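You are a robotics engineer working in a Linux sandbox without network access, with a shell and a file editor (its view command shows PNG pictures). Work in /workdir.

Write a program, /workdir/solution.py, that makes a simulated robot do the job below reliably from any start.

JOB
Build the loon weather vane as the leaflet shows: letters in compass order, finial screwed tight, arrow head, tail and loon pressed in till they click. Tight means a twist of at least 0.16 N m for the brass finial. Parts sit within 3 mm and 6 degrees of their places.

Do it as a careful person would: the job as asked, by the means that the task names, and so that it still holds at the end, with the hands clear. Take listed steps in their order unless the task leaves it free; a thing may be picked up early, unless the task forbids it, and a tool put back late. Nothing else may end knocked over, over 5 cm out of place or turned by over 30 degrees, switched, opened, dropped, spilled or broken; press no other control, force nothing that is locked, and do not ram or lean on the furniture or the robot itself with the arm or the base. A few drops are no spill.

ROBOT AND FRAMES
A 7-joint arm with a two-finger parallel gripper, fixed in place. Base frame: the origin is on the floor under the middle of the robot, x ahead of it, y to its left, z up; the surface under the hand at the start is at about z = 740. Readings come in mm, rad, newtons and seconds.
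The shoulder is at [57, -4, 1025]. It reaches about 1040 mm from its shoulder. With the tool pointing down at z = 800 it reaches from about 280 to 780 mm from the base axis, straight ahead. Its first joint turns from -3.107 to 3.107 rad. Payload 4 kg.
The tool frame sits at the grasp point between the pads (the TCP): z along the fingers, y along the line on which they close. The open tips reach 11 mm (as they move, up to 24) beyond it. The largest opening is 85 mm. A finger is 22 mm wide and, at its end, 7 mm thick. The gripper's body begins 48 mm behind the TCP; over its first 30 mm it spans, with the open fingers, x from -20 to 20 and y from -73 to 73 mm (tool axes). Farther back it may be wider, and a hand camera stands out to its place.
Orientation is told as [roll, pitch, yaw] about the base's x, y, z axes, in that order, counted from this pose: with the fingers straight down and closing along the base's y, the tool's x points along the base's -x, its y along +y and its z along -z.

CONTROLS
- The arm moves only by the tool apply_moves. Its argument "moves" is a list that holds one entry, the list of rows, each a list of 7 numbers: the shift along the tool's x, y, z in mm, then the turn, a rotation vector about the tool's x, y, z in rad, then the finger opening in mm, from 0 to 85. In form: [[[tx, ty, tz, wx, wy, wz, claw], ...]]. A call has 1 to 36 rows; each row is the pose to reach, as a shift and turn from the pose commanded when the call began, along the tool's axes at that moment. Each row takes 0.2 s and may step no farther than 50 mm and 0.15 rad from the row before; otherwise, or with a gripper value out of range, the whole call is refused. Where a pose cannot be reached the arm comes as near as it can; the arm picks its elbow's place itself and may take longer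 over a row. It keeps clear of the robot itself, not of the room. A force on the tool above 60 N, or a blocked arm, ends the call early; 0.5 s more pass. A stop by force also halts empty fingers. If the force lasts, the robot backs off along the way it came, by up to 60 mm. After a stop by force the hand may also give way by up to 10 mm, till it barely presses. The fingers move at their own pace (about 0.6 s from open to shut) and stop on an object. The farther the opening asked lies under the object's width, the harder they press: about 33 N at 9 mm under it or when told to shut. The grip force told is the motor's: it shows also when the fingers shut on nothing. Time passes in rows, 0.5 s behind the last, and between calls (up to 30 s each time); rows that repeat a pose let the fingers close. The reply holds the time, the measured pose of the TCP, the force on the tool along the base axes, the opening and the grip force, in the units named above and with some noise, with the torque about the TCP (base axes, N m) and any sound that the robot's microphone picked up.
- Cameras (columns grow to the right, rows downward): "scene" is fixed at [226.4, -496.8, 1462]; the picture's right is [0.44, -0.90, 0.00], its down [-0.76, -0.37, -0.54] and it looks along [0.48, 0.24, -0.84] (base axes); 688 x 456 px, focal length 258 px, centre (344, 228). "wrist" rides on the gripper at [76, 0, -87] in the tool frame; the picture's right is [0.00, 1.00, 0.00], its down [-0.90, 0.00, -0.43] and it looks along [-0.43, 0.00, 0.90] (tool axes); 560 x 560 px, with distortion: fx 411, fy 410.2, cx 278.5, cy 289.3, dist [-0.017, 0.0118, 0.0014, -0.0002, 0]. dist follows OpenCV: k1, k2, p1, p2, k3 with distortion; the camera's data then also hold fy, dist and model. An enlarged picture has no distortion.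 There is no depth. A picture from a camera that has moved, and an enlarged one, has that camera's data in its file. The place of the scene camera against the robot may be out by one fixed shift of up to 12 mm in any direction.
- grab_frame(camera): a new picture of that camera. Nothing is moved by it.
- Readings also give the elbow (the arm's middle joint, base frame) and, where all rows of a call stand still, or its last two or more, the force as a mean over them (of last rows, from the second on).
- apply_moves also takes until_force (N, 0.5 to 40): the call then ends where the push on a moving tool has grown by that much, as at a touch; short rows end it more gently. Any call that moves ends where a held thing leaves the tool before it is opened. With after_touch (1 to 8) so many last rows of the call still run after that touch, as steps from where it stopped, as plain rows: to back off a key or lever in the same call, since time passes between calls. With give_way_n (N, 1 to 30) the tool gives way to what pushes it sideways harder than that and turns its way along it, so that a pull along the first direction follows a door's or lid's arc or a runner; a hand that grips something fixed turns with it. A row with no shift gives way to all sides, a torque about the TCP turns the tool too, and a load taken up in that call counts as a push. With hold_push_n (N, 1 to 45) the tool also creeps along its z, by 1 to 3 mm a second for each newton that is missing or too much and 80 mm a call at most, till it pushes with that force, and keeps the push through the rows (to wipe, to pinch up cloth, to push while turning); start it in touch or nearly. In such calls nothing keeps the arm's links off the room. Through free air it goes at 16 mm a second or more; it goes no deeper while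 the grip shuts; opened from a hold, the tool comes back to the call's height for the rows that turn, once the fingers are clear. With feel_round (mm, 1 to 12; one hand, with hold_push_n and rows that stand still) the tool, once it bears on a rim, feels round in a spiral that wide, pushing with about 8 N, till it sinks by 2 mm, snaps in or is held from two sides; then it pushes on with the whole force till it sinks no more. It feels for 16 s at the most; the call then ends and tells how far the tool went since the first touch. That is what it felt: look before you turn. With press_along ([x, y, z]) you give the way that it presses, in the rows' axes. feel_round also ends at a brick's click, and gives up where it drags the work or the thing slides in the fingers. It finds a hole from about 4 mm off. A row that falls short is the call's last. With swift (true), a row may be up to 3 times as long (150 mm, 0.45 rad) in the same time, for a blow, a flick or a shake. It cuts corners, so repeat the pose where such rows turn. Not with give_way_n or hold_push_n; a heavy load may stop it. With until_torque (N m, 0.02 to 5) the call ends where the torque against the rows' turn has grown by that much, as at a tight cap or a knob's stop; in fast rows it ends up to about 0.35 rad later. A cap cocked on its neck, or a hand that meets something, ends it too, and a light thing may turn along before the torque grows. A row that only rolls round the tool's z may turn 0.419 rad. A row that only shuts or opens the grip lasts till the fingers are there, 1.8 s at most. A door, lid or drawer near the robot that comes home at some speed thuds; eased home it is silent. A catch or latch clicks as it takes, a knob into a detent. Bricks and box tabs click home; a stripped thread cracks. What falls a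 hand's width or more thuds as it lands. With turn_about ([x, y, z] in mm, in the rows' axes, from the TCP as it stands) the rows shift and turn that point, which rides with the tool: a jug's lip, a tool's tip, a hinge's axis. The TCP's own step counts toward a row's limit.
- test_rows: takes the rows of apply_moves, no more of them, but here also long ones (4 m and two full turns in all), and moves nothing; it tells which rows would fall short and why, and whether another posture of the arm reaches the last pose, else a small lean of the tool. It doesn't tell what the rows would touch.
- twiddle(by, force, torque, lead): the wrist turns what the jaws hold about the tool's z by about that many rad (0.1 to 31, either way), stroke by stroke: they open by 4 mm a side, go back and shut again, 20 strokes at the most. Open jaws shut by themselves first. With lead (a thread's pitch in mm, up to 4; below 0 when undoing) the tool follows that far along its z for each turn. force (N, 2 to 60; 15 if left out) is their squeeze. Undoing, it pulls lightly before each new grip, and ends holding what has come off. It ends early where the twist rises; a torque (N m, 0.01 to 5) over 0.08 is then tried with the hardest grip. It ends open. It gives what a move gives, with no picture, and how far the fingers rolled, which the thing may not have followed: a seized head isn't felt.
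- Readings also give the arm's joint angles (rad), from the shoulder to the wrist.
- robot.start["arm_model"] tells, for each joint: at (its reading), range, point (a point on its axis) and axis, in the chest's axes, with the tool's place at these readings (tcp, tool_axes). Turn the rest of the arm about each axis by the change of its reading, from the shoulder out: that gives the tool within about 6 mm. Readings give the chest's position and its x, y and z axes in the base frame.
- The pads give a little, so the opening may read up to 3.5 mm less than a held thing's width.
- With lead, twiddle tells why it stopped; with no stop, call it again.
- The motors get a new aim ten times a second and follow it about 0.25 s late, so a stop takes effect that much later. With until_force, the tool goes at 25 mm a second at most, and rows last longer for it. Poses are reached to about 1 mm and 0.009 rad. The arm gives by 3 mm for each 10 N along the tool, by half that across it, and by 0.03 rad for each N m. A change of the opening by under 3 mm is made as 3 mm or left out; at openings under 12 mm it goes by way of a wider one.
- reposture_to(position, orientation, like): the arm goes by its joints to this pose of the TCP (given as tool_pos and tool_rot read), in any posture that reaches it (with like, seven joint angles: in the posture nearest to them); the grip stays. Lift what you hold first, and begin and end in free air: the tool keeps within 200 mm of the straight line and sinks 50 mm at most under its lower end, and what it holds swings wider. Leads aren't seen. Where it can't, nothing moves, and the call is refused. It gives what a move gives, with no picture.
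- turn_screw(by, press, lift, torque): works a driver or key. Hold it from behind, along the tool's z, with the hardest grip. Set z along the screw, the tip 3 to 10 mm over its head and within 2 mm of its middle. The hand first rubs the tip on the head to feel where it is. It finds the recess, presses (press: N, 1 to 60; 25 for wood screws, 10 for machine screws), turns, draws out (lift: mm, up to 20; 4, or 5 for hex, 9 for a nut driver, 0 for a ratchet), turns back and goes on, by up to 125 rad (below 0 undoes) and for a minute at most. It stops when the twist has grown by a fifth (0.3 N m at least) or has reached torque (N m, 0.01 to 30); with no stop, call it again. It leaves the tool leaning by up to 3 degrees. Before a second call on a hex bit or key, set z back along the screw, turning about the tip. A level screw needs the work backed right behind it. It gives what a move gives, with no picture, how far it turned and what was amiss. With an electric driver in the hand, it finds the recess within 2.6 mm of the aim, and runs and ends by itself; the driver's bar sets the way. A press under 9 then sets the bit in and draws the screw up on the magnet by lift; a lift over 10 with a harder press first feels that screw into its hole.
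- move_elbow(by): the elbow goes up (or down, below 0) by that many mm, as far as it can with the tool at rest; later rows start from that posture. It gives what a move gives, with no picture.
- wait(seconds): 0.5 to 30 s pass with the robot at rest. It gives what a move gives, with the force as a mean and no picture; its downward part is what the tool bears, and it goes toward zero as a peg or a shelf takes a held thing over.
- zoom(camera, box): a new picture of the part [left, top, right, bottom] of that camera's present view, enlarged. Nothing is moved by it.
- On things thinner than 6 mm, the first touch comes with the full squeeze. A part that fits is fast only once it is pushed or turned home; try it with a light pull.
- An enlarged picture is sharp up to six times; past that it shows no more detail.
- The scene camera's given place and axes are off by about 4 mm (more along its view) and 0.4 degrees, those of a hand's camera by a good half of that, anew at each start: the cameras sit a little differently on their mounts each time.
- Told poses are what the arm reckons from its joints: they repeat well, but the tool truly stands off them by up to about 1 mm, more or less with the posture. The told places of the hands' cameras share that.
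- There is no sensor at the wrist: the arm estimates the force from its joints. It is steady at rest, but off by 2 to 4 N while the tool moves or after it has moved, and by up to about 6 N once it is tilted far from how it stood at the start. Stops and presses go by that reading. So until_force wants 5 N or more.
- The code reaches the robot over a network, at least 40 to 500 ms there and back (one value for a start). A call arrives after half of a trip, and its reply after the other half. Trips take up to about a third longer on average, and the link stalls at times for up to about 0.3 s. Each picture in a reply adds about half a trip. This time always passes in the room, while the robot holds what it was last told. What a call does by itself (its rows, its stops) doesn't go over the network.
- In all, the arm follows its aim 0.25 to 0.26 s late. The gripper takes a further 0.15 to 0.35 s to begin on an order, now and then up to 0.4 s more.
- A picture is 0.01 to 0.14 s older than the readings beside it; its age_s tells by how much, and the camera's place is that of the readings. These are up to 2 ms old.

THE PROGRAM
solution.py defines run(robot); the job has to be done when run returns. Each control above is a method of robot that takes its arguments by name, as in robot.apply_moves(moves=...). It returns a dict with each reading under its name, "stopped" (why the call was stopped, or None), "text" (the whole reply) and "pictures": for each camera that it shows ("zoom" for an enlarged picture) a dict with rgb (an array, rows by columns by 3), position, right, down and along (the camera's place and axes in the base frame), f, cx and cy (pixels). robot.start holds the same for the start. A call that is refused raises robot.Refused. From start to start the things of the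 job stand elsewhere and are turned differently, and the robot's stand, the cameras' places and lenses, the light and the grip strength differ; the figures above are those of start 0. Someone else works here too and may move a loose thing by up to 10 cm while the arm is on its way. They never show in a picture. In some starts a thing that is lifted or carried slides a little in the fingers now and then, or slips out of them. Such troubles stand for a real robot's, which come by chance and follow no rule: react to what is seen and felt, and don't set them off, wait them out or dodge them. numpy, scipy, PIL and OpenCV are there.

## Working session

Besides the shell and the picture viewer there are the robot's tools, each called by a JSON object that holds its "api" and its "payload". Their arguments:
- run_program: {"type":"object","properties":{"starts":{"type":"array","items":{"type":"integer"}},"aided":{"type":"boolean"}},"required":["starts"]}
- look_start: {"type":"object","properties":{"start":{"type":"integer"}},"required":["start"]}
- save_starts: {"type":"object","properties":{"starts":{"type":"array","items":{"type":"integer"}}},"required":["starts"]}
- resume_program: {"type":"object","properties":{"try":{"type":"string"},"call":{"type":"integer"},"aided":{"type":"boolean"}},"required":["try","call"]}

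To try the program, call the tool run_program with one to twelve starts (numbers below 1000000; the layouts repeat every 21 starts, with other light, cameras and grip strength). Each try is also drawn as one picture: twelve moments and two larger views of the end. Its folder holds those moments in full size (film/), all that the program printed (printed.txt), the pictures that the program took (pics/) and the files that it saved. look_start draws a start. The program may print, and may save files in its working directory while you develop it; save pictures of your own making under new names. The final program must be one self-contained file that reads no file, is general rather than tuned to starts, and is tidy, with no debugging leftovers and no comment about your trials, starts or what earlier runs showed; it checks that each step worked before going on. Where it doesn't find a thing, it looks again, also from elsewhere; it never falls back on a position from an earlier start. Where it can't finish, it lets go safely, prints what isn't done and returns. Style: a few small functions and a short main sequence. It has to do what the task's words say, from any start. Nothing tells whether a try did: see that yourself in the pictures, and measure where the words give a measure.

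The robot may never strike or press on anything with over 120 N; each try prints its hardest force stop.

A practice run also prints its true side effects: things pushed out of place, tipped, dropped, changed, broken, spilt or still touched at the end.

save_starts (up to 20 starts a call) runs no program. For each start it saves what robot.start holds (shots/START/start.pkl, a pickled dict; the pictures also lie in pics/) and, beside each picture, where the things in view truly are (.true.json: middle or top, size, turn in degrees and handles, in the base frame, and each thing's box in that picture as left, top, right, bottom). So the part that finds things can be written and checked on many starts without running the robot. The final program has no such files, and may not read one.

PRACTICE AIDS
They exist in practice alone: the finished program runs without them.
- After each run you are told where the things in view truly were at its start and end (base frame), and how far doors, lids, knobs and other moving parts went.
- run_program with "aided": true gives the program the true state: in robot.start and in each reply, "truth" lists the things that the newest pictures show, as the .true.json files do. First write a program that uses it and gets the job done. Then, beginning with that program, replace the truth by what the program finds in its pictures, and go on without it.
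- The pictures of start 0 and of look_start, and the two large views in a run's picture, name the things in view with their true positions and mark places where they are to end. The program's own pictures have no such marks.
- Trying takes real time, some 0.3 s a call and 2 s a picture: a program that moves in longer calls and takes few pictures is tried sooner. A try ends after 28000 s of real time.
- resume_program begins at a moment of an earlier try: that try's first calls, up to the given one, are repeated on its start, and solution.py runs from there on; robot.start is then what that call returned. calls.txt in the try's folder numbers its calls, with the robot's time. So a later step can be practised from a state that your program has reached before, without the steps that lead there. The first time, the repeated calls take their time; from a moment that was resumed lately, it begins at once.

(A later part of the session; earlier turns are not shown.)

```bash
cd /workdir; cat src/d_hand.py src/e_plan.py
```

```text
# ---------------------------------------------------------------- the robot's build

SHOULDER = np.array([60.0, 0.0, 1025.0])
UPPER_ARM, FOREARM, WRIST = 420.8, 314.3, 309.5
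EASY_REACH, FULL_REACH = 728.0, 733.5
JOINT_RANGES = np.array([(-2.9, 2.9), (-0.6, 2.1), (0.1, 2.48), (-2.7, 2.7), (0.3, 2.0), (-2.95, 2.95)])
WIDEST, CAMERA_TILT = 85.0, 0.446


def aimed(heading, lean):
    """The tool with its camera towards heading and its fingers leaning that way from straight down."""
    return turn("z", heading) @ turn("y", -lean) @ turn("x", PI)


def azimuth(point):
    return np.arctan2(point[1] - SHOULDER[1], point[0] - SHOULDER[0])


def joints_for(pose):
    """The angles of all joints but the third, which stays at zero so that the elbow is up."""
    wrist = apply(pose, (0, 0, -WRIST)) - SHOULDER
    bend = np.arccos(np.clip((wrist @ wrist - UPPER_ARM ** 2 - FOREARM ** 2) / (2 * UPPER_ARM * FOREARM), -1, 1))
    swing = np.arctan2(wrist[1], wrist[0])
    slope = np.arctan2(np.hypot(*wrist[:2]), wrist[2])
    slope -= np.arctan2(FOREARM * np.sin(bend), UPPER_ARM + FOREARM * np.cos(bend))
    rest = turn("y", -slope - bend) @ turn("z", -swing) @ pose @ turn("z", PI)
    return np.array([swing, slope, bend, -np.arctan2(rest[1, 2], rest[0, 2]), np.arccos(np.clip(rest[2, 2], -1, 1)),
                     -np.arctan2(rest[2, 1], -rest[2, 0])])


def links_at(joints):
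    """The poses of the elbow, the wrist and the tool."""
    elbow = shift(*SHOULDER) @ turn("z", joints[0]) @ turn("y", joints[1]) @ shift(z=UPPER_ARM)
    wrist = elbow @ turn("y", joints[2]) @ shift(z=FOREARM)
    return elbow, wrist, wrist @ turn("z", -joints[3]) @ turn("y", joints[4]) @ turn("z", PI - joints[5]) @ shift(z=WRIST)


def leeway(pose):
    """How far the joints stay from the ends of their ranges; below zero where the pose is out of reach."""
    joints, slack = joints_for(pose), FULL_REACH - np.linalg.norm(apply(pose, (0, 0, -WRIST)) - SHOULDER)
    return min(*joints - JOINT_RANGES[:, 0], *JOINT_RANGES[:, 1] - joints, slack / 60)


def tip_at(opening):
    """How far the fingertips, which swing on links, reach beyond the tool's origin."""
    return np.sqrt(57.5 ** 2 - (opening / 2 - 6) ** 2) - 33.5


class Bodies:
    """Convex bodies, each given by points on it."""

    def __init__(self, groups):
        hulls = [ConvexHull(points) for points in groups]
        planes = [np.unique(hull.equations.round(4), axis=0) for hull in hulls]
        self.groups, self.planes = groups, np.concatenate(planes).astype(np.float32)
        self.splits = np.cumsum([len(p) for p in planes[:-1]])
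        self.triangles = np.concatenate([hull.points[hull.simplices] for hull in hulls])
        self.corners = np.concatenate([hull.points[hull.vertices] for hull in hulls])

    def distances(self, points, most):
        near = np.all((points > self.corners.min(0) - most) & (points < self.corners.max(0) + most), axis=1)
        heights = self.planes[:, :3] @ points[near].T.astype(np.float32) + self.planes[:, 3:]
        distances = np.full(len(points), most)
        distances[near] = np.min([body.max(0) for body in np.split(heights, self.splits)], axis=0, initial=most)
        return distances


def corners_of(xs, ys, zs):
    return np.array(list(itertools.product(xs, ys, zs)), float)


@functools.lru_cache(maxsize=None)
def fingers_at(opening, shut=None):
    """The fingers at this opening, with the room that their pads sweep in closing to shut."""
    y, tip = opening / 2, tip_at(opening)
    pad = [corners_of((-x, x), (gap / 2, gap / 2 + 7.5), (tip_at(gap) - 37.5, tip_at(gap) - back))
           for gap in (opening, shut or opening) for x, back in ((11, 2.8), (8.2, 0))]
    finger = [np.concatenate(pad),
              corners_of((-8, 8), (y + 6, y + 13), (tip - 40, tip - 8)),
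              np.r_[corners_of((-14, 14), (y + 1, y + 14), (tip - 39,)), corners_of((-14, 14), (y + 32,), (tip - 48,)),
                    corners_of((-20, 20), (7, 20), (-80,)), corners_of((-14, 14), (69,), (tip - 82, tip - 106))]]
    return Bodies(finger + [points * (1, -1, 1) for points in finger])


@functools.lru_cache(maxsize=None)
def hand_at(opening, shut=None):
    palm = np.r_[corners_of((-20, 20), (-20, 20), (-48,)), lathe([(40, -95), (40, -140)], 8).reshape(-1, 3)]
    camera = apply(shift(76, 0, -87) @ turn("y", -CAMERA_TILT), corners_of((-15, 15), (-15, 15), (-32, 1)))
    fittings = [corners_of((0, 72), (-8, 8), (-126, -102)), corners_of((-60, 0), (-18, 18), (-130, -80)),
                corners_of((0, 76), (-47, 47), (-175, -138))]
    wrist = lathe([(49, -135), (49, -360)], 8).reshape(-1, 3)
    return Bodies(fingers_at(opening, shut).groups + fittings + [palm, camera, wrist])


def finger_pads(opening):
    """The two pads, each a rubber face on a metal plate, for finding the camera's place on the hand."""
    arc, tip = np.linspace(0, PI / 2, 6), tip_at(opening)
    side = np.r_[[(11, tip - 37.5)], np.c_[6.2 + 4.8 * np.cos(arc), tip - 4.8 + 4.8 * np.sin(arc)]]
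    return Shape([plate(np.r_[side, side[::-1] * (-1, 1)], thickness) + (0, way * (opening / 2 + y), 0)
                  for way in (-1, 1) for thickness, y in ((1.5, 0.75), (5, 4))])


# ---------------------------------------------------------------- choosing grasps and routes

FINGER_ROOM, RELEASE_ROOM, STANDOFF, LIFT, RETREAT = 14, 8, 75, 35, 40


def solids(things, without=None):
    """The shape and pose of each thing on the table."""
    return [(SHAPES[name.split(":")[0]], pose) for name, pose in things.items() if name not in (without, "table")]


class Obstacles:
    """The things that have been seen, the table's top, and the wall and fence beyond the table's edges."""

    def __init__(self, things, without=None, least_gap=1.0):
        clouds = [np.full((1, 3), 1e4)] + [apply(pose, shape.points) for shape, pose in solids(things, without)]
        self.points, self.firsts = np.concatenate(clouds), np.cumsum([0] + [len(cloud) for cloud in clouds[:-1]])
        self.to_table, self.least_gap = inverse(things["table"]), least_gap

    def room_gaps(self, tool, bodies):
        """How near the bodies come to the wall, the fence and the table's top."""
        corners = apply(self.to_table @ tool, bodies.corners)
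        return np.r_[np.array(TABLE_SIZE) / 2 - corners[:, :2].max(0), corners[:, 2].min()]

    def gaps(self, tool, bodies, most=30.0):
        """How near the bodies and the forearm come to each obstacle; the last is the table's top."""
        distances = bodies.distances(apply(inverse(tool), self.points), most)
        along = apply(inverse(links_at(joints_for(tool))[1]), self.points)
        along[:, 2] -= np.clip(along[:, 2], -FOREARM, 0)
        distances = np.minimum(distances, np.sqrt(np.einsum("ij,ij->i", along, along)) - 55)
        return np.r_[np.minimum.reduceat(distances, self.firsts), self.room_gaps(tool, bodies)]

    def strain(self, tools, bodies):
        """A cost for the arm's posture at these poses; infinite where one is out of reach or outside the room."""
        if self.room_gaps(tools[0], bodies).min() < self.least_gap + 0.4 or leeway(tools[0]) <= 0:
            return np.inf
        spare = min(leeway(tool) for tool in tools)
        return max(1 - spare / 0.4, 0) ** 2 + 2 * max(1 - spare / 0.12, 0) if spare > 0 else np.inf

    def crowding(self, tools, bodies):
        """A cost for how near to things these poses are; infinite where one touches something."""
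        gaps = np.inf
        for tool in tools:
            gaps = np.minimum(gaps, self.gaps(tool, bodies))
            if gaps.min() < self.least_gap:
                return np.inf
        return np.sum(np.maximum(1 - gaps[:-1] / 25, 0) ** 3)

    def easiest(self, options, bodies, limit=np.inf):
        """The cost and the choice of the easiest option; each is a choice, its own cost and the poses it needs."""
        best = limit, None
        options = [(cost + self.strain(tools, bodies), choice, tools) for choice, cost, tools in options]
        for cost, choice, tools in sorted(options, key=lambda option: option[0]):
            if cost < best[0]:
                best = min(best, (cost + self.crowding(tools, bodies), choice), key=lambda option: option[0])
        return best


@dataclass
class Pinch:
    """Where the pads may take a part: the hand comes from these headings, best with this lean and depth of grip."""
    width: int
    point: tuple
    headings: tuple
    lean: float = 0.0
    depth: float = 17.0
    cost: float = 0.0
    slant: float = 0.0
    corners: tuple = (0,)


@dataclass
class Grasp:
    tool: np.ndarray
    width: int
    cost: float


FACES, EDGES, CORNERS = (0, PI), (PI / 2, -PI / 2), (-8, 0, 8)


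def by_edges(width, x, z, slant=0.0, cost=3.0):
    """A pinch across a flat part's outline: best with the whole tips of the pads, but a corner of them will do."""
    return Pinch(width, (x, 0, z), EDGES, PI / 2, 6, cost, slant, CORNERS)


def calipers(name):
    """Pinches between opposite points of a flat part's outline, for getting it out of a tight spot."""
    points, pinches = np.unique(SHAPES[name].points[:, ::2].round(), axis=0), []
    for slant in np.arange(2, 11) * PI / 12:
        way, across = np.array([np.cos(slant), -np.sin(slant)]), np.array([np.sin(slant), np.cos(slant)])
        along = points @ way
        pairs = itertools.product(points[along < along.min() + 1.5], points[along > along.max() - 1.5])
        a, b = min(pairs, key=lambda pair: abs((pair[1] - pair[0]) @ across))
        if abs((b - a) @ across) < 8 and np.ptp(along) < 77:
            pinches.append(by_edges(round(np.ptp(along)), *(a + b) / 2, slant, 5))
    return pinches


def askew(z, depth, widths):
    """Pinches of a lying round part that close more and more along its axis; widths are given by slant."""
    return [Pinch(width, (0, 0, z), EDGES, 1.2, depth, 3, slant) for slant, width in widths.items()]


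PINCHES = {
    "large ball": [Pinch(53, (0, 0, 25.5), (0,), 0.7, 11), *askew(25.5, 11, {0.5: 53, 1.05: 59, PI / 2: 51})],
    "cross": [Pinch(10, (x, 0, 12), FACES, 0, 10, x / 80) for x in (30, 48, 66)],
    **{name: [Pinch(8, (0, 0, 28), FACES), by_edges(width, 0, z), by_edges(12, 0, -9, 0, 5), *calipers(name)]
       for name, width, z in (("N", 34, 34), ("E", 34, 44), ("S", 34, 44), ("W", 46, 47))},
    "small ball": [Pinch(37, (0, 0, 17.5), (0,), 0.5, 11), *askew(17.5, 11, {0.5: 37, 1.05: 42, PI / 2: 35})],
    "sleeve": [Pinch(20, (0, 0, 26), (0,), 0.4), Pinch(20, (0, 0, 26), (0,), 0.7, 10, 1.5, 0, CORNERS),
               by_edges(41, 0, 20.5, PI / 2)],
    "shaft": [*(Pinch(8, (x, 0, 11), FACES, 0, 8.5) for x in (-29, 29)),
              Pinch(24, (0, 0, 23), tuple(np.arange(8) * PI / 4), 0, 6, 2.5, 0, CORNERS),
              *(by_edges(10, x, 10, PI / 2) for x in (-29, 29))],
    "ring": [Pinch(22, (0, 0, 7), (0,), 0, 5.5), Pinch(22, (0, 0, 4.5), (0,), 0.6, 5, 2, 0, CORNERS)],
    "finial": [Pinch(27, (0, 0, 21), (0,)), *askew(23, 11, {PI / 2: 46})],
    "tail": [Pinch(8, (-26, 0, 3), FACES, 0, 17), Pinch(10, (0, 0, 6), FACES, 0, 4.5, 2),
             by_edges(75, -28.5, 9), *calipers("tail")],
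    "loon": [Pinch(12, (0, 0, 20), FACES, 0, 11), by_edges(74, -9, 14), by_edges(19, -22, 17, PI / 2), *calipers("loon")],
    "head": [Pinch(8, (26, 0, -2), FACES, 0, 14), Pinch(10, (0, 0, 6), FACES, 0, 4.5, 2),
             by_edges(65, 23, 1.5, 0.245), *calipers("head")],
}


@functools.lru_cache(maxsize=None)
def grasps_of(name):
    """The grasps that leave the hand clear of the part itself, the best first."""
    grasps, leans = [], np.arange(-23, 25) * PI / 24
    for pinch in PINCHES[name]:
        hand = hand_at(min(pinch.width + RELEASE_ROOM, WIDEST))
        for heading, lean, corner, share in itertools.product(pinch.headings, leans, pinch.corners, (1, 0.85, 0.7, 0.5)):
            tool = shift(*pinch.point) @ turn("y", pinch.slant) @ aimed(heading, lean)
            tool = tool @ shift(corner, 0, share * pinch.depth - tip_at(pinch.width))
            cost = pinch.cost + 0.5 * abs(lean - pinch.lean) + np.clip(-lean, 0, 1) + 1.2 * (1 - share)
            if hand.distances(apply(inverse(tool), SHAPES[name].points), 5.0).min() > 0:
                grasps.append(Grasp(tool, pinch.width, cost))
    return sorted(grasps, key=lambda grasp: grasp.cost)


def shun(name, failed):
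    """Makes the grasps that are much like one that has failed less welcome."""
    for grasp in grasps_of(name):
        grasp.cost += 1.0 * (grasp.width == failed.width and angle_between(grasp.tool, failed.tool) < 0.1)
    grasps_of(name).sort(key=lambda grasp: grasp.cost)


def backed_off(tool, distance):
    return tool @ shift(z=-distance)


def handy(poses, grasp):
    """The poses, each with its tool and a cost, in which the fingers come from above and close about level."""
    tools = np.reshape(poses, (-1, 4, 4)) @ grasp.tool
    return [(poses[k], tools[k], 3 * abs(tools[k, 2, 1]))
            for k in np.flatnonzero((tools[:, 2, 2] < 0.15) & (np.abs(tools[:, 2, 1]) < 0.55))]


def picking(obstacles, poses, grasp, limit=np.inf):
    """The cost of taking a part with this grasp, and the best of its alike poses to take it by."""
    options = [(pose, cost, [tool, backed_off(tool, 30), backed_off(tool, STANDOFF), shift(z=LIFT) @ tool])
               for pose, tool, cost in handy(poses, grasp)]
    return obstacles.easiest(options, hand_at(min(grasp.width + FINGER_ROOM, WIDEST), grasp.width), limit)


def placing(obstacles, seats, grasp, rise, limit=np.inf):
    """The cost of lowering a part by rise with this grasp and letting go, and the best of the seats for it."""
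    options = [(seat, cost, [shift(z=z) @ tool for z in np.linspace(0, rise, 2 + int(rise / 35))]
                + [backed_off(tool, RETREAT / 2), backed_off(tool, RETREAT)]) for seat, tool, cost in handy(seats, grasp)]
    return obstacles.easiest(options, hand_at(min(grasp.width + RELEASE_ROOM, WIDEST), grasp.width), limit)


@dataclass
class Move:
    """How a part is taken from the pose in which it lies and brought to one of the seats."""
    cost: float
    grasp: Grasp
    pose: np.ndarray
    seats: list


def lying_alike(name, pose):
    """The poses in which the part looks the same, also end for end."""
    poses = turned_alike(name, pose)
    if name in ROUND and name != "finial" and not upright(pose):
        poses += turned_alike(name, pose @ shift(z=2 * SHAPES[name].middle[2]) @ turn("x", PI))
    return poses


def choose_move(things, name, seats, rise, grasps=None):
    """The easiest move that lowers the part by rise onto one of the seats, if there is any."""
    obstacles, poses, best = Obstacles(things, name), lying_alike(name, things[name]), None
    for grasp in grasps or grasps_of(name):
        limit = (best.cost if best else np.inf) - grasp.cost
        if limit <= 0:
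            break
        taking, pose = picking(obstacles, poses, grasp, limit) if handy(seats, grasp) else (np.inf, None)
        if pose is not None:
            setting, seat = placing(obstacles, seats, grasp, rise, limit - taking)
            if seat is not None:
                best = Move(grasp.cost + taking + setting, grasp, pose, seats)
    return best


def free_places(things, name):
    """The places on the table that are in easy reach and farthest from all things."""
    points = Obstacles(things, name).points
    needed = np.linalg.norm(SHAPES[name].corners[:, :2], axis=1).max() + 15
    spots = grid_on(things["table"], *np.array(TABLE_SIZE) / 2 - np.maximum((80, 130), 0.8 * needed), 20).reshape(-1, 3)
    room = cKDTree(points[:, :2]).query(spots[:, :2])[0]
    merit = np.minimum(room, needed + 80) - 0.25 * np.abs(np.linalg.norm((spots - SHOULDER)[:, :2], axis=1) - 560)
    places = []
    for spot in spots[room > needed][np.argsort(-merit[room > needed])]:
        if len(places) < 3 and all(np.linalg.norm(spot - place) > 150 for place in places):
            places.append(spot)
    return places


def standing_stops(things, name, places):
    """The poses in which a part can be left upright: well into a stand where it has room, else at the places."""
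    if name not in STANDS:
        return [shift(*place) @ turn("z", k * PI / 6) for place in places for k in range(max(12 // TURNS.get(name, 1), 1))]
    others = Obstacles({key: pose for key, pose in things.items() if ":" not in key}, name).points
    stops = [pose @ shift(z=5) @ turn("z", yaw) for key, pose in things.items() if key.startswith(STANDS[name])
             for yaw in (0, PI)]
    return [stop for stop in stops if Bodies([apply(stop, SHAPES[name].corners)]).distances(others, 9.0).min() > 4]


def choose_detour(things, name, goes_on):
    """A move that stands the part up so that goes_on(things) holds, or else lays it down so that this can follow."""
    obstacles, poses = Obstacles(things, name), lying_alike(name, things[name])
    grasps = [grasp for grasp in grasps_of(name) if picking(obstacles, poses, grasp)[1] is not None]
    places = free_places(things, name)
    standing = (stop for stop in standing_stops(things, name, places) if goes_on({**things, name: stop}))
    standing = list(itertools.islice(standing, 6))
    for stop in standing if grasps else ():
        move = choose_move(things, name, turned_alike(name, stop), 25, grasps)
        if move:
            return move
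    as_it_lies = shift(*-middle_of(name, things[name])[:2]) @ things[name]
    as_it_lies = shift(z=-apply(as_it_lies, SHAPES[name].corners)[:, 2].min()) @ as_it_lies
    standing = [seat for stop in standing for seat in turned_alike(name, stop)]
    for place, k in itertools.product(places if grasps else (), (0, 6, 3, 9, 1, 7, 4, 10, 2, 8, 5, 11)):
        stop = shift(*place) @ turn("z", k * PI / 6) @ as_it_lies
        later, move = {**things, name: stop}, choose_move(things, name, lying_alike(name, stop), 25, grasps)
        if move and (standing and choose_move(later, name, standing, 25) or goes_on(later)):
            return move
    raise Setback(f"the {name} lies where no grasp leads on")


def between(start, goal, step=45.0, angle=0.14):
    """The poses of a straight move, without its start."""
    change = untwist(inverse(start) @ goal)
    count = int(max(np.linalg.norm(change[:3]) / step, np.linalg.norm(change[3:]) / angle)) + 1
    return [start @ twist(change * k / count) for k in range(1, count + 1)]


def raised(tool, height):
    """The pose lifted to this height, then drawn in and tilted as far as the reach and the joints demand."""
    tool = shift(z=max(height - tool[2, 3], 0)) @ tool
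    wrist = apply(tool, (0, 0, -WRIST)) - SHOULDER
    excess = np.hypot(*wrist[:2]) - np.sqrt(EASY_REACH ** 2 - wrist[2] ** 2)
    joints = joints_for(shift(*-max(excess, 0) * unit(wrist[:2])) @ tool)
    return links_at(np.clip(joints, *JOINT_RANGES.T))[2]


def climb(tool, height):
    return [raised(tool, z) for z in np.linspace(tool[2, 3], height, 2 + int(abs(height - tool[2, 3]) / 35))[1:]
            if z > tool[2, 3]]


def sweep(start, goal):
    """The poses of a move in which all joints turn evenly, with both ends."""
    first, last = joints_for(start), joints_for(goal)
    for count in itertools.count(int(np.abs(last - first).max() / 0.14) + 2):
        tools = [links_at(joints)[2] for joints in np.linspace(first, last, count)]
        if all(len(between(a, b)) == 1 for a, b in zip(tools, tools[1:])):
            return tools


def shortfall(obstacles, bodies, tools, wanted):
    """How much nearer than wanted the bodies come to anything on their way; near things, the steps are short."""
    gaps = [obstacles.gaps(tool, bodies) for tool in tools]
    for k in range(1, len(tools)):
        if min(*gaps[k - 1][:-3], *gaps[k][:-3]) < 28:
            gaps += [obstacles.gaps(tool, bodies) for tool in between(tools[k - 1], tools[k], 7, 0.04)[:-1]]
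    return np.max(wanted - gaps)


def way_out(obstacles, bodies, tool, wanted):
    """The shortest retreat, along the fingers or level, after which the way up is clear; it begins at the tool."""
    ways, retreats = [-tool[:3, 2]] + [turn("z", k * PI / 4)[:3, 0] for k in range(8)], []
    for steps, way in [(0, UP), *itertools.product((2, 4, 6, 9), ways)]:
        retreat = [shift(*20 * step * way) @ tool for step in range(steps + 1)]
        if steps == 0 or leeway(retreat[-1]) > 0:
            retreats.append((shortfall(obstacles, bodies, retreat + climb(retreat[-1], TABLE_TOP + 330), wanted), retreat))
            if retreats[-1][0] <= 0:
                break
    return min(retreats, key=lambda retreat: retreat[0])[1]


def find_route(obstacles, bodies, start, goal):
    """The lowest way out, up, across and down that keeps clear of everything, or else the clearest one."""
    wanted = np.minimum(np.minimum(obstacles.gaps(start, bodies), obstacles.gaps(goal, bodies)) - 1, 25)
    if np.linalg.norm(start[:3, 3] - goal[:3, 3]) < 120 and shortfall(obstacles, bodies, sweep(start, goal), wanted) <= 0:
        return sweep(start, goal)[1:]
    ends, routes = [way_out(obstacles, bodies, tool, np.minimum(wanted, 8)) for tool in (start, goal)], []
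    roomy = np.r_[np.full(len(wanted) - 3, 25), wanted[-3:]]
    for height in TABLE_TOP + np.arange(6, 13) * 35:
        up, down = [end + climb(end[-1], height) for end in ends]
        across = sweep(up[-1], down[-1])
        routes.append((shortfall(obstacles, bodies, across, roomy), up[:-1] + across + down[-2::-1]))
        if routes[-1][0] <= 0:
            break
    for _, route in sorted(routes, key=lambda route: route[0]):
        if shortfall(obstacles, bodies, route, np.minimum(wanted, 3)) <= 0:
            return route[1:] or route
    raise Setback("no clear way for the arm")
```

```bash
cd /workdir; cat src/f_arm.py src/g_find.py
```

```text
# ---------------------------------------------------------------- the robot

def camera_of(picture):
    pose = shift(*picture["position"])
    pose[:3, :3] = Rotation.from_matrix(np.array([picture[k] for k in ("right", "down", "along")]).T).as_matrix()
    return pose


class Arm:
    """The robot, with what it knows of the things around it and of the part in its fingers."""

    def __init__(self, robot):
        self.robot, self.reading, self.opening, self.sounds = robot, robot.start, WIDEST, ""
        self.lens = robot.start["pictures"]["wrist"]
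        self.mount = inverse(self.tool) @ camera_of(self.lens)
        self.things, self.lost, self.fallen, self.built, self.north = {}, {}, set(), [], None
        self.held, self.grasp, self.in_hand, self.tracing = None, None, None, None

    @property
    def tool(self):
        pose = shift(*self.reading["tool_pos"])
        pose[:3, :3] = Rotation.from_euler("xyz", self.reading["tool_rot"]).as_matrix()
        return pose @ turn("y", PI)

    @property
    def width(self):
        return self.reading["grip_width"]

    def note(self, name, pose):
        """Takes in a thing's new pose; what is built on it moves along."""
        for part in self.built:
            if name in (HOSTS[part], "mast"):
                self.things[part] = pose @ inverse(self.things[name]) @ self.things[part]
        self.things[name] = pose

    def find(self, name, pose):
        """Takes in where a lost thing is, and with a part that stands in a holder, where that is."""
        del self.lost[name]
        self.note(name, pose)
        if in_stand(name, pose):
            self.things[f"{STANDS[name]}:{name}"] = shift(*pose[:3, 3]) @ turn("z", yaw_of(pose))

    def lose(self, name, fallen=False):
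        """Notes that a thing has to be looked for, and where it was last."""
        self.lost[name] = middle_of(name, self.things[name] if name == "mast" else self.things.pop(name))
        if fallen:
            self.fallen.add(name)

    def command(self, control, **arguments):
        """Gives a command; tells whether it ran to its end."""
        self.reading = getattr(self.robot, control)(**arguments)
        self.sounds += self.reading.get("heard") or ""
        if self.held:
            self.things[self.held] = self.tool @ self.in_hand
            if self.width < 3:
                name, self.held = self.held, None
                self.lose(name, fallen=True)
                shun(name, self.grasp)
                raise Setback(f"the {name} slipped out of the fingers")
        return not self.reading["stopped"]

    def follow(self, tools, **options):
        """Moves through these poses and comes to rest; tells whether the last was reached without a stop."""
        tools = [step for a, b in zip([self.tool] + tools, tools) for step in between(a, b, 48, 0.145)] + tools[-1:] * 3
        for first in range(0, len(tools), 36):
            start, part = tools[first - 1] if first else self.tool, tools[first:first + 36]
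            rows = [[*untwist(inverse(start) @ tool), self.opening] for tool in part]
            if not self.command("apply_moves", moves=[np.array(rows).tolist()], **options):
                self.command("wait", seconds=0.6)
                return False
            if np.linalg.norm(self.tool[:3, 3] - part[-1][:3, 3]) > 12 or angle_between(self.tool, part[-1]) > 0.08:
                return False
        return True

    def slide(self, goal, step=45.0, **options):
        return self.follow(between(self.tool, goal, step), **options)

    def settle(self, goal, tolerance=0.5):
        """Goes to a nearby pose and creeps up on what friction leaves of the way."""
        for share in (1, 0.7, 0.6, 0.5):
            error = untwist(inverse(self.tool) @ goal)
            if np.linalg.norm(error[:3]) < tolerance and np.linalg.norm(error[3:]) < 0.01:
                return
            self.slide(self.tool @ twist(share * error), 20)

    def bodies(self):
        hand = hand_at(round(self.width))
        return Bodies(hand.groups + [apply(self.in_hand, SHAPES[self.held].points)]) if self.held else hand

    def travel(self, goal):
        if self.twisted():
            self.rise()
        if not self.follow(find_route(Obstacles(self.things, self.held), self.bodies(), self.tool, goal)):
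            raise Setback("the arm stopped on its way")
        self.raise_elbow()

    def twisted(self):
        """Tells whether the arm has drifted far from the posture that the plans assume."""
        return np.abs(self.reading["joint angles"] - np.insert(joints_for(self.tool), 2, 0.0)).max() > 1.3

    def raise_elbow(self):
        if np.linalg.norm(self.reading["elbow"] - links_at(joints_for(self.tool))[0][:3, 3]) > 80:
            self.command("move_elbow", by=200)
            self.command("wait", seconds=0.5)

    def rise(self):
        """Goes up into free air and there takes the posture that the plans assume."""
        obstacles, bodies = Obstacles(self.things, self.held), self.bodies()
        way = way_out(obstacles, bodies, self.tool, np.minimum(obstacles.gaps(self.tool, bodies) - 1, 8))
        self.follow(way + climb(way[-1], TABLE_TOP + 420))
        self.raise_elbow()
        if self.twisted() and self.tool[2, 3] > TABLE_TOP + 340:
            goal = raised(self.tool, TABLE_TOP + 420)
            angles = Rotation.from_matrix((goal @ turn("y", PI))[:3, :3]).as_euler("xyz")
            self.command("reposture_to", position=goal[:3, 3].tolist(), orientation=angles.tolist(),
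                         like=np.insert(joints_for(goal), 2, 0.0).tolist())

    def grip(self, opening):
        self.opening = min(opening, WIDEST)
        self.command("apply_moves", moves=[[[0, 0, 0, 0, 0, 0, self.opening]] * 2])

    def expected_view(self, tool):
        """The hand's camera with the tool at this pose, for planning what to look at."""
        return View(self.lens["rgb"], tool @ self.mount, self.lens["f"], (self.lens["cx"], self.lens["cy"]))

    def zoom(self, box):
        picture = self.robot.zoom(camera="wrist", box=box.tolist())["pictures"]["zoom"]
        return View(picture["rgb"], self.tool @ self.mount, picture["f"], (picture["cx"] - 0.5, picture["cy"] - 0.5))

    def look(self, point, size, name=None):
        """An enlarged picture of size mm around a point, which knows what may hide the thing of this name."""
        whole = self.expected_view(self.tool)
        side = len(whole.rgb)
        half = np.clip(whole.scale(point) * size / 2, side / 12, side / 2)
        middle = np.clip(whole.project(point), half, side - half)
        view = self.zoom(np.clip(np.r_[middle - half, middle + half], 0, side))
        if name:
            view.focus, view.depth = point, size
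            view.screens = np.concatenate([self.screens(name), self.hand_screens(self.tool, name != self.held)])
        return view

    def screens(self, without):
        """The triangles of all things but one, and but the one in the hand."""
        others = {name: pose for name, pose in self.things.items() if name != self.held}
        return np.concatenate([np.empty((0, 3, 3))] + [apply(pose, shape.triangles) for shape, pose in solids(others, without)])

    def hand_screens(self, tool, with_part=True):
        part = [apply(self.in_hand, SHAPES[self.held].triangles)] if self.held and with_part else []
        return apply(tool, np.concatenate([fingers_at(round(self.width)).triangles] + part))

    def calibrate(self):
        """Finds the camera's true place on the hand from its view of the open pads."""
        tool, pads = self.tool, finger_pads(self.width)
        views = [self.look(apply(tool, (3, y, -3)), 55) for y in (-45, 45)]
        pose, share = fit(pads, tool, views, (5, 5, 5, 0, 0, 0), tool)
        for _ in range(2):
            pose, share = fine_fit(pads, pose, views, np.array([3, 3, 3, 0.01, 0.01, 0.01]), tool)
        if share > 0.7:
            self.mount = inverse(pose) @ tool @ self.mount
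        return share > 0.7


# ---------------------------------------------------------------- finding things

def table_colours(view):
    """Where the picture shows the table's light wood and where the blue strips on its ends."""
    hue, saturation, value = cv2.split(cv2.cvtColor(cv2.blur(view.rgb, (3, 3)) / np.float32(255), cv2.COLOR_RGB2HSV))
    wood = (hue > 28) & (hue < 60) & (saturation > 0.18)
    wood &= value > 0.55 * np.percentile(value * wood, 98)
    return np.dstack([wood, (hue > 190) & (hue < 235) & (saturation > 0.18)]).astype(np.float32)


def find_table(views):
    """The pose of the table's top: x points away from the robot, y to the end that stands at the wall."""
    cell, half = 10, np.array(TABLE_SIZE) / 2
    x, y = np.abs(grid_on(np.eye(4), *(half // cell * cell + 50), cell)[..., :2]).transpose(2, 0, 1)
    top = (x < half[0]) & (y < half[1])
    strips = top & (y > half[1] - 44)
    pattern = np.dstack([np.where(top & ~strips, 1, -2), np.where(strips, 5, -1)]).astype(np.float32)
    ground = grid_on(shift(z=TABLE_TOP), 1500, 1500, cell)
    seen = sum(view.shows(ground)[..., None] * (sample(table_colours(view), view.project(ground)) - np.float32([0.3, 0.1]))
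               for view in views)
    trials = []
    for yaw in np.radians(np.arange(-60, 61, 1.0)):
        grid = grid_on(turn("z", yaw) @ shift(700, 0, TABLE_TOP), 700, 1200, cell)
        scores = cv2.matchTemplate(sample(seen, (grid[..., 1::-1] + 1500) / cell), pattern, cv2.TM_CCORR)
        middle = np.unravel_index(scores.argmax(), scores.shape) + np.array(x.shape) // 2
        trials.append((scores.max(), shift(*grid[tuple(middle)]) @ turn("z", yaw)))
    return max(trials, key=lambda trial: trial[0])[1]


def ramp(values, zero, one):
    return np.clip((values - zero) / (one - zero), 0, 1)


def cover(groups, size):
    """A mask of the convex hulls of these groups of pixels."""
    mask = np.zeros(size, np.uint8)
    for group in filter(len, groups):
        corners = np.clip(group.reshape(-1, 2) * 16, -1e7, 1e7).astype(np.int32)
        cv2.fillConvexPoly(mask, cv2.convexHull(corners), 1, shift=4)
    return mask


class Overview:
    """The table's part of a view, sorted into materials by how its colours differ from the wood's."""

    def __init__(self, view, table):
        self.view, self.size = view, view.rgb.shape[:2]
        self.open, between_strips = self.area(table, 20), self.area(table, 70)
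        self.open[self.behind(view.screens)] = 0
        tone = np.log(cv2.GaussianBlur(view.rgb.astype(np.float32), (0, 0), 1) + 8)
        tone = np.dstack([tone[..., 0] - tone[..., 1], tone[..., 2] - tone[..., 1], tone[..., 1]])
        wood, strips = cv2.split(table_colours(view))
        self.wood = np.mean(wood * self.open)
        red, blue, light = cv2.split(tone - (np.median(tone[wood * self.open > 0], axis=0) if self.wood else 0))
        grey = ramp(blue, 0.08, 0.18) * ramp(red, 0.12, 0.04)
        grey *= np.maximum(between_strips, 1 - cv2.dilate(strips, np.ones((7, 7))))
        redness = ramp(red + 0.55 * blue, -0.03, 0.05)
        materials = {"iron": grey * ramp(light, -0.2, -0.4), "white": grey * ramp(light, -0.45, -0.25),
                     "copper": ramp(red, 0.14, 0.28) * redness, "brass": ramp(blue, -0.2, -0.4) * (1 - redness),
                     "glare": ramp(light, 0.08, 0.16) * ramp(blue, 0.0, 0.06)}
        self.materials = {material: np.uint8(255 * likeness) for material, likeness in materials.items()}

    def area(self, table, end_margin):
        spots = grid_on(table, TABLE_SIZE[0] / 2, TABLE_SIZE[1] / 2 - end_margin, 4)
        return cover([self.view.project(spots[self.view.shows(spots, -30)])], self.size)

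    def behind(self, triangles):
        return cv2.dilate(cover(self.view.project(triangles), self.size), np.ones((9, 9))) > 0

    def blank(self, name, pose):
        """Leaves a known thing out; of the mast, on whose plate a part may lie, only its own colours."""
        for mask in (self.materials["iron"], self.materials["glare"]) if name == "mast" else (self.open,):
            mask[self.behind(apply(pose, SHAPES[name].triangles))] = 0

    def seen(self, material, points):
        """For each point, how much it looks like the material and whether it is in sight."""
        pixels, clear = self.view.project(points), 255 - self.materials["glare"] * (material != "white")
        sight = sample(self.open * clear, pixels) / 255 * self.view.shows(points, 0)
        return np.dstack([sample(self.materials[material], pixels) / 255 * sight, sight]).astype(np.float32)


MATERIALS = {"iron": ("mast", "cross", "shaft", "loon"), "copper": ("large ball", "small ball", "tail", "head"),
             "brass": ("finial", "sleeve", *"NESW"), "white": ("leaflet", "ring")}
MATERIAL_OF = {name: material for material, names in MATERIALS.items() for name in names}


class Silhouette:
    """The pieces of a part that have its material, lying on the table in one of the ways it can."""

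    def __init__(self, name, rest):
        pieces = SHAPES[name].pieces[:2 if name == "mast" else None]
        if name == "ring":
            pieces = [np.roll(pieces[0], k, axis=1)[:, :5] for k in range(0, 32, 4)]
        pieces = [apply(rest, piece).reshape(-1, 3) for piece in pieces]
        corners = np.concatenate(pieces)
        self.middle = (corners.min(0) + corners.max(0)) / 2
        self.pieces, self.rest = [piece - self.middle for piece in pieces], shift(*-self.middle) @ rest
        self.radius = np.linalg.norm(corners - self.middle, axis=1).max()
        self.material, self.cell = MATERIAL_OF[name], max(1.4, self.radius / 42)
        self.half = int(1.25 * self.radius / self.cell) + 4
        period = 2 * PI / (TURNS.get(name, 1) if upright(rest) else 1)
        self.yaws = np.arange(0, period - 0.01, 0.27 if self.radius < 50 else 0.15)
        if name in ("shaft", "leaflet"):
            self.yaws = np.arange(0, period, 0.08) if name == "shaft" else np.arange(-5, 6) * 0.06

    def mask(self, eye, yaw):
        """The shadow that it casts on the level of its middle when lit from eye, which is told from there."""
        pieces = [apply(turn("z", yaw), piece) for piece in self.pieces]
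        flat = [eye + (piece - eye) * eye[2] / np.maximum(eye[2] - piece[:, 2:], 20) for piece in pieces]
        side = 2 * self.half + 1
        mask = cover([3 * (piece[:, 1::-1] / self.cell + self.half) + 1 for piece in flat], (3 * side, 3 * side))
        return cv2.resize(mask.astype(np.float32), (side, side), interpolation=cv2.INTER_AREA)

    def spots(self, overviews, table):
        """The places where most of its material shows."""
        grid = grid_on(table @ shift(z=self.middle[2]), *np.array(TABLE_SIZE) / 2, 4)
        seen = sum(overview.seen(self.material, grid) for overview in overviews)
        likeness = seen[..., 0] / np.maximum(seen[..., 1], 1)
        blur = 0.1 * self.cell * np.sqrt(self.mask(np.array([0, 300, 600]), 0).sum())
        amount = cv2.GaussianBlur(likeness, (0, 0), blur) - cv2.GaussianBlur(likeness, (0, 0), 2.2 * blur)
        peaks = (amount == cv2.dilate(amount, np.ones((9, 9)))) & (amount > 0.005)
        return grid[peaks][np.argsort(-amount[peaks])[:16]]

    def match(self, overviews, spot):
        """Its overlap with its material in the pictures where that is largest near spot, and that pose."""
        steps = int(0.7 * self.radius / self.cell)
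        grid = grid_on(shift(*spot), *[(self.half + steps) * self.cell] * 2, self.cell)
        sights = {}
        for overview in overviews:
            if overview.view.shows(grid[::8, ::8]).any():
                eye = tuple(overview.view.eye - spot)
                sights[eye] = sights.get(eye, 0) + overview.seen(self.material, grid)
        size = [fft.next_fast_len(len(grid), True)] * 2
        sights = {eye: fft.rfft2(seen.transpose(2, 0, 1), size) for eye, seen in sights.items()}
        best = 0.0, shift(*spot) @ self.rest
        for yaw in self.yaws if sights else ():
            common, total = 0, 0
            for eye, (likeness, sight) in sights.items():
                mask = self.mask(np.array(eye), yaw)
                inside, halo = fft.rfft2(np.stack([mask, cv2.dilate(mask, np.ones((7, 7))) - mask]), size).conj()
                common, total = common + likeness * inside, total + sight * inside + likeness * halo
            common, total = fft.irfft2(np.stack([common, total]), size)[:, :2 * steps + 1, :2 * steps + 1]
            overlap = common / (total + 0.25 * mask.sum())
            if overlap.max() > best[0]:
                offset = (np.array(np.unravel_index(overlap.argmax(), overlap.shape)) - steps) * self.cell
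                best = overlap.max(), shift(*spot) @ shift(*offset) @ turn("z", yaw) @ self.rest
        return best


def matches(overviews, table, name, rests):
    """The likely poses of a part, each with a score from its colour and its edges."""
    shape, rough, found = SHAPES[name], [], []
    for rest in rests:
        silhouette = Silhouette(name, rest)
        rough += [silhouette.match(overviews, spot) for spot in silhouette.spots(overviews, table)]
    rough.sort(key=lambda match: -match[0])
    for overlap, pose in [match for match in rough[:8] if match[0] > max(0.15, 0.6 * rough[0][0])]:
        views = [overview.view for overview in overviews if overview.view.shows(apply(pose, shape.points), 10).any()]
        for yaw in (0,) if name in (*TURNS, "leaflet") and upright(pose) else (0, PI):
            turned = nudged(pose, shift(*apply(pose, shape.middle)), (0, 0, 0, 0, 0, yaw))
            reach = 30 if name == "leaflet" else 7
            turned, share = fit(shape, turned, views, (reach, reach, 0, 0, 0, 0.13 if shape.radius < 100 else 0.06), tries=1)
            found.append((overlap * share, name, turned))
    return found


def lying(name, tilt):
    """The part tilted like this and resting on the table."""
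    return shift(z=-apply(tilt, SHAPES[name].corners)[:, 2].min()) @ tilt


def on_edges(name):
    """The ways in which a flat part can stand on a side of its outline without tipping."""
    hull, middle = ConvexHull(SHAPES[name].corners[:, ::2].round(1)), SHAPES[name].points[:, ::2].mean(0)
    sides = zip(hull.equations, hull.points[hull.simplices])
    return [lying(name, turn("y", np.arctan2(x, -z))) for (x, z, _), (a, b) in sides
            if np.linalg.norm(b - a) > 8 and (middle - a) @ (b - a) > 0 > (middle - b) @ (b - a)]


def rests(name, fallen):
    """The ways in which a thing is laid out, and those in which it may lie after a fall."""
    on_side = [lying(name, turn("x", way * PI / 2)) for way in (1, -1)]
    if name in STANDS:
        sag = shift(z=0.4) @ turn("y", 0.045) if name == "head" else np.eye(4)
        return [shift(z=stand_height(name)) @ sag] + (on_side + on_edges(name)) * fallen
    if name == "finial":
        return on_side[:1] + [np.eye(4)] * fallen
    if "ball" in name:
        on_side[1] = lying(name, turn("x", 1.1))
    return [np.eye(4)] + on_side[:{"ring": 0, "cross": 0, "sleeve": 1}.get(name, 2)] * fallen


def any_tilts(name):
    """The ways in which a fallen part may lean on something or lie on top of it."""
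    tips = np.arange(-4, 5) * PI / 8
    spins = [np.linspace(0, 2 * PI, 1 if name in ROUND else max(round(16 * np.cos(tip)), 1), False) for tip in tips]
    tilts = [turn("x", tip + PI / 2 * (name in ROUND)) @ turn("y", spin) for tip, some in zip(tips, spins) for spin in some]
    return [shift(z=lift) @ lying(name, tilt) for tilt in tilts for lift in (0, 10, 24)]


def best_of(found, least):
    """The best poses such that no two things share a name or a place."""
    poses = {}
    for score, name, pose in sorted(found, key=lambda match: -match[0]):
        apart = all(np.linalg.norm(middle_of(name, pose) - middle_of(*other)) > 24 for other in poses.items())
        if score > least and apart and name not in poses:
            poses[name] = pose
    return poses


def lookout(point):
    """A pose high up from which the hand's camera looks out at this point of the table."""
    reach = np.linalg.norm((point - SHOULDER)[:2])
    radius = np.clip(reach - 200, 380, 520)
    lean = CAMERA_TILT + np.arctan2(reach - radius + 15, 560)
    return shift(*SHOULDER[:2], TABLE_TOP + 450) @ turn("z", azimuth(point)) @ shift(radius) @ aimed(0, lean)


def viewing(arm, point, heading, slant, distance):
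    """The tool's pose in which the camera looks at a point, slanting from straight down towards heading."""
    tool = aimed(heading, CAMERA_TILT + slant)
    return shift(*point - apply(tool @ arm.mount, (0, 0, distance))) @ tool


def scan_from(arm, tool):
    """Goes to a lookout and takes enlarged pictures of all that it shows of the table."""
    arm.travel(tool)
    whole, views = arm.expected_view(arm.tool), []
    pixels = whole.project(grid_on(arm.things["table"], *np.array(TABLE_SIZE) / 2 + 40, 20))
    for corner in itertools.product(range(3), repeat=2):
        tile = len(whole.rgb) / 3 * np.r_[corner, np.add(corner, 1)]
        if np.all((pixels > tile[:2]) & (pixels < tile[2:]), axis=-1).sum() > 20:
            views.append(arm.zoom(tile))
            views[-1].screens = arm.hand_screens(arm.tool)
    return views


def searching(arm):
    """Yields lookouts, each showing most of what has been seen least, first near where the lost things were."""
    table, screens, options = arm.things["table"], arm.screens(None), []
    cells = grid_on(table @ shift(z=10), *np.array(TABLE_SIZE) / 2 - 15, 30).reshape(-1, 3)
    wanted = 0.003 + sum(np.exp(-np.linalg.norm((cells - place)[:, :2], axis=1) / 90) for place in arm.lost.values())
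    for spot, heading, slant in itertools.product(grid_on(table, 240, 480, 160).reshape(-1, 3), range(6), (-0.4, 0.15, 0.55)):
        tool = viewing(arm, spot, azimuth(spot) + heading * PI / 3, slant, 520)
        if Obstacles({"table": table}).strain([tool], arm.bodies()) < 0.2:
            view = arm.expected_view(tool)
            shown = view.shows(cells, 25) & (np.linalg.norm(cells - view.eye, axis=1) < 680)
            shown[shown] = ~hidden(view, cells[shown], np.concatenate([screens, arm.hand_screens(tool)]))
            options.append((tool, view.eye, shown))
    while options:
        tool, eye, shown = max(options, key=lambda option: wanted @ option[2])
        wanted = np.where(shown, 0.25, 1) * wanted
        options = [option for option in options if np.linalg.norm(option[1] - eye) > 130]
        yield tool


def side_view(arm, name, elsewhere=False):
    """The easiest pose from which the camera has a clear, slanting view of a part."""
    pose, options = arm.things[name], []
    middle, points, screens = middle_of(name, pose), apply(pose, SHAPES[name].points[::7]), arm.screens(name)
    joints, eye = joints_for(arm.tool), arm.expected_view(arm.tool).eye
    for heading, slant in itertools.product(np.arange(18) * PI / 9, (-0.95, -0.75, -0.45, 0.4, 0.6, 0.8)):
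        tool = viewing(arm, middle, heading, slant, 280)
        view = arm.expected_view(tool)
        if leeway(tool) > 0 and np.linalg.norm(view.eye - eye) > 150 * elsewhere:
            blocked = hidden(view, points, np.concatenate([screens, arm.hand_screens(tool)])).mean()
            sight = unit(view.eye - middle) @ pose[:3, :3]
            facing = np.hypot(*sight[:2]) if name in TURNS else abs(sight[1])
            options.append((tool, 4 * (blocked + 1 - facing) + 0.15 * np.abs(joints_for(tool) - joints).max(), [tool]))
    tool = Obstacles(arm.things, arm.held).easiest(options, arm.bodies())[1]
    if tool is None:
        raise Setback(f"found no view of the {name}")
    return tool


def fit_to_all(name, pose, views, spread, frame=None):
    """Fits a part to several views; each scores it apart, as they don't quite agree on its place."""
    pose, share = fit(SHAPES[name], pose, views, spread, frame, 3)
    if len(views) > 1:
        share = np.mean([fit(SHAPES[name], pose, [view], (2.5, 2.5, 0, 0, 0, 0), tries=1)[1] for view in views])
    return share, name, pose


def overviews_of(arm, views):
    """The pictures that show some of the table, sorted into materials and without the things that are known."""
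    overviews = [overview for overview in (Overview(view, arm.things["table"]) for view in views) if overview.wood > 0.03]
    for name, overview in itertools.product(arm.things.keys() & SHAPES.keys() - arm.lost.keys() - {arm.held}, overviews):
        overview.blank(name, arm.things[name])
    return overviews


def tilted_matches(name, middle, views, overviews):
    """Scores the poses near middle, tilted any way, in which the part best covers its material in the overviews."""
    silhouettes = [Silhouette(name, rest) for rest in any_tilts(name)]
    rough = [silhouette.match(overviews, np.r_[middle[:2], TABLE_TOP + silhouette.middle[2]]) for silhouette in silhouettes]
    poses = []
    for _, pose in sorted(rough, key=lambda match: -match[0]):
        poses += [pose] * (len(poses) < 14 and all(angle_between(pose, known) > 0.3 for known in poses))
    return [fit_to_all(name, pose, views, (6, 6, 7, 0.38, 0.38, 0.13)) for pose in poses]


def look_closer(arm, name, poses):
    """Scores the likely poses of a part, and of the lost letters that it might be, by pictures from the side."""
    middle, views, wider, found = middle_of(name, poses[0]), [], [], []
    for look in range(1 + (name in arm.fallen)):
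        arm.travel(side_view(arm, name, elsewhere=look > 0))
        views.append(arm.look(middle, 2 * SHAPES[name].radius + 35, name))
        wider += [arm.look(middle, 2 * SHAPES[name].radius + 150)] if name in arm.fallen else []
    names = [other for other in "NESW" if other in arm.lost] if name in "NESW" and upright(poses[0]) else [name]
    for other, pose, yaw in itertools.product(names, poses, (0, PI)):
        pose = nudged(pose, shift(*middle_of(name, pose)), (0, 0, 0, 0, 0, yaw))
        frame = shift(*middle_of(name, pose)) @ turn("z", yaw_of(pose))
        found.append(fit_to_all(other, pose, views, (8, 8, 0, 0, 0, PI / 2 if "ball" in name else 0.13), frame))
    tilted = []
    for stage in range(2 * (name in arm.fallen)):
        if max(found + tilted, key=lambda match: match[0])[0] < 0.66:
            tilted += tilted_matches(name, middle, views, overviews_of(arm, wider)) if stage else [
                fit_to_all(other, shift(z=6) @ pose, views, (6, 6, 9, 0.38, 0.38, 0.13))
                for _, other, pose in sorted(found, key=lambda match: -match[0])[:3]]
    return found + [(share - 0.06, other, pose) for share, other, pose in tilted]


def find_parts(overviews, table, wanted, least):
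    """The likely poses, best first, of things that are given with the ways they may rest.

    Each find is blanked out, which uncovers the less plain ones.
    """
    poses, new = {}, True
    while new:
        found = [match for name in wanted if name not in poses for match in matches(overviews, table, name, wanted[name])]
        new = best_of(found, max([least] + [0.45 * match[0] for match in found]))
        for name, best in new.items():
            poses[name] = [best]
            for _, other, pose in sorted(found, key=lambda match: -match[0]):
                if other == name and np.linalg.norm(middle_of(name, pose) - middle_of(name, best)) < 24:
                    poses[name] += [pose] * all(np.abs(pose[2, :3] - known[2, :3]).max() > 0.1 for known in poses[name])
            for overview in overviews:
                overview.blank(name, best)
    return poses


def find_lost(arm, views):
    """Finds what these pictures show of the lost things, and looks closer where a pose doesn't show from afar."""
    table, lost = arm.things["table"], set(arm.lost)
    overviews = overviews_of(arm, views)
    furniture = {"leaflet": [turn("z", yaw_of(table) - PI / 2)], "mast": [np.eye(4)]}
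    for name, poses in find_parts(overviews, table, {name: furniture[name] for name in furniture if name in lost}, 0.04).items():
        known = arm.things.get(name, np.eye(4))
        arm.find(name, min(turned_alike(name, poses[0]), key=lambda pose: angle_between(pose, known)))
    finds = find_parts(overviews, table, {name: rests(name, name in arm.fallen) for name in ORDER if name in lost}, 0.12)
    arm.things.update({name: poses[0] for name, poses in finds.items()})
    unsure = [name for name in finds if name in (*arm.fallen, *STANDS, "shaft", "finial")]
    try:
        found = [match for name in sorted(unsure, key=lambda name: azimuth(arm.things[name][:3, 3]))
                 for match in look_closer(arm, name, finds[name])]
    finally:
        sure = {name: pose for name, pose in ((name, arm.things.pop(name)) for name in finds) if name not in unsure}
    for name, pose in {**sure, **best_of(found, 0.47)}.items():
        backwards = name == "W" and upright(pose) and pose[:3, 0] @ table[:3, 1] > 0
        arm.find(name, pose @ turn("z", PI * backwards))


def survey(arm):
    """Finds the table, the leaflet, the mast and the parts from four lookouts along the table."""
    table = arm.things["table"]
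    places = [apply(table, (-110, y, 0)) for y in (-450, -150, 150, 450)]
    places.sort(key=lambda place: -place[1] * apply(inverse(table), arm.tool[:3, 3])[1])
    views = [view for place in places for view in scan_from(arm, lookout(place))]
    arm.things["table"] = find_table(views)
    find_lost(arm, views)


def search(arm):
    """Looks for the lost things from one place after another; what doesn't show up may have fallen over."""
    if not arm.held:
        arm.grip(WIDEST)
    lookouts = searching(arm)
    for _ in range(5):
        find_lost(arm, [view for tool in itertools.islice(lookouts, 2) for view in scan_from(arm, tool)])
        arm.fallen.update(arm.lost)
        if not arm.lost:
            return
    raise Setback("can't find the " + " and the ".join(arm.lost))
```

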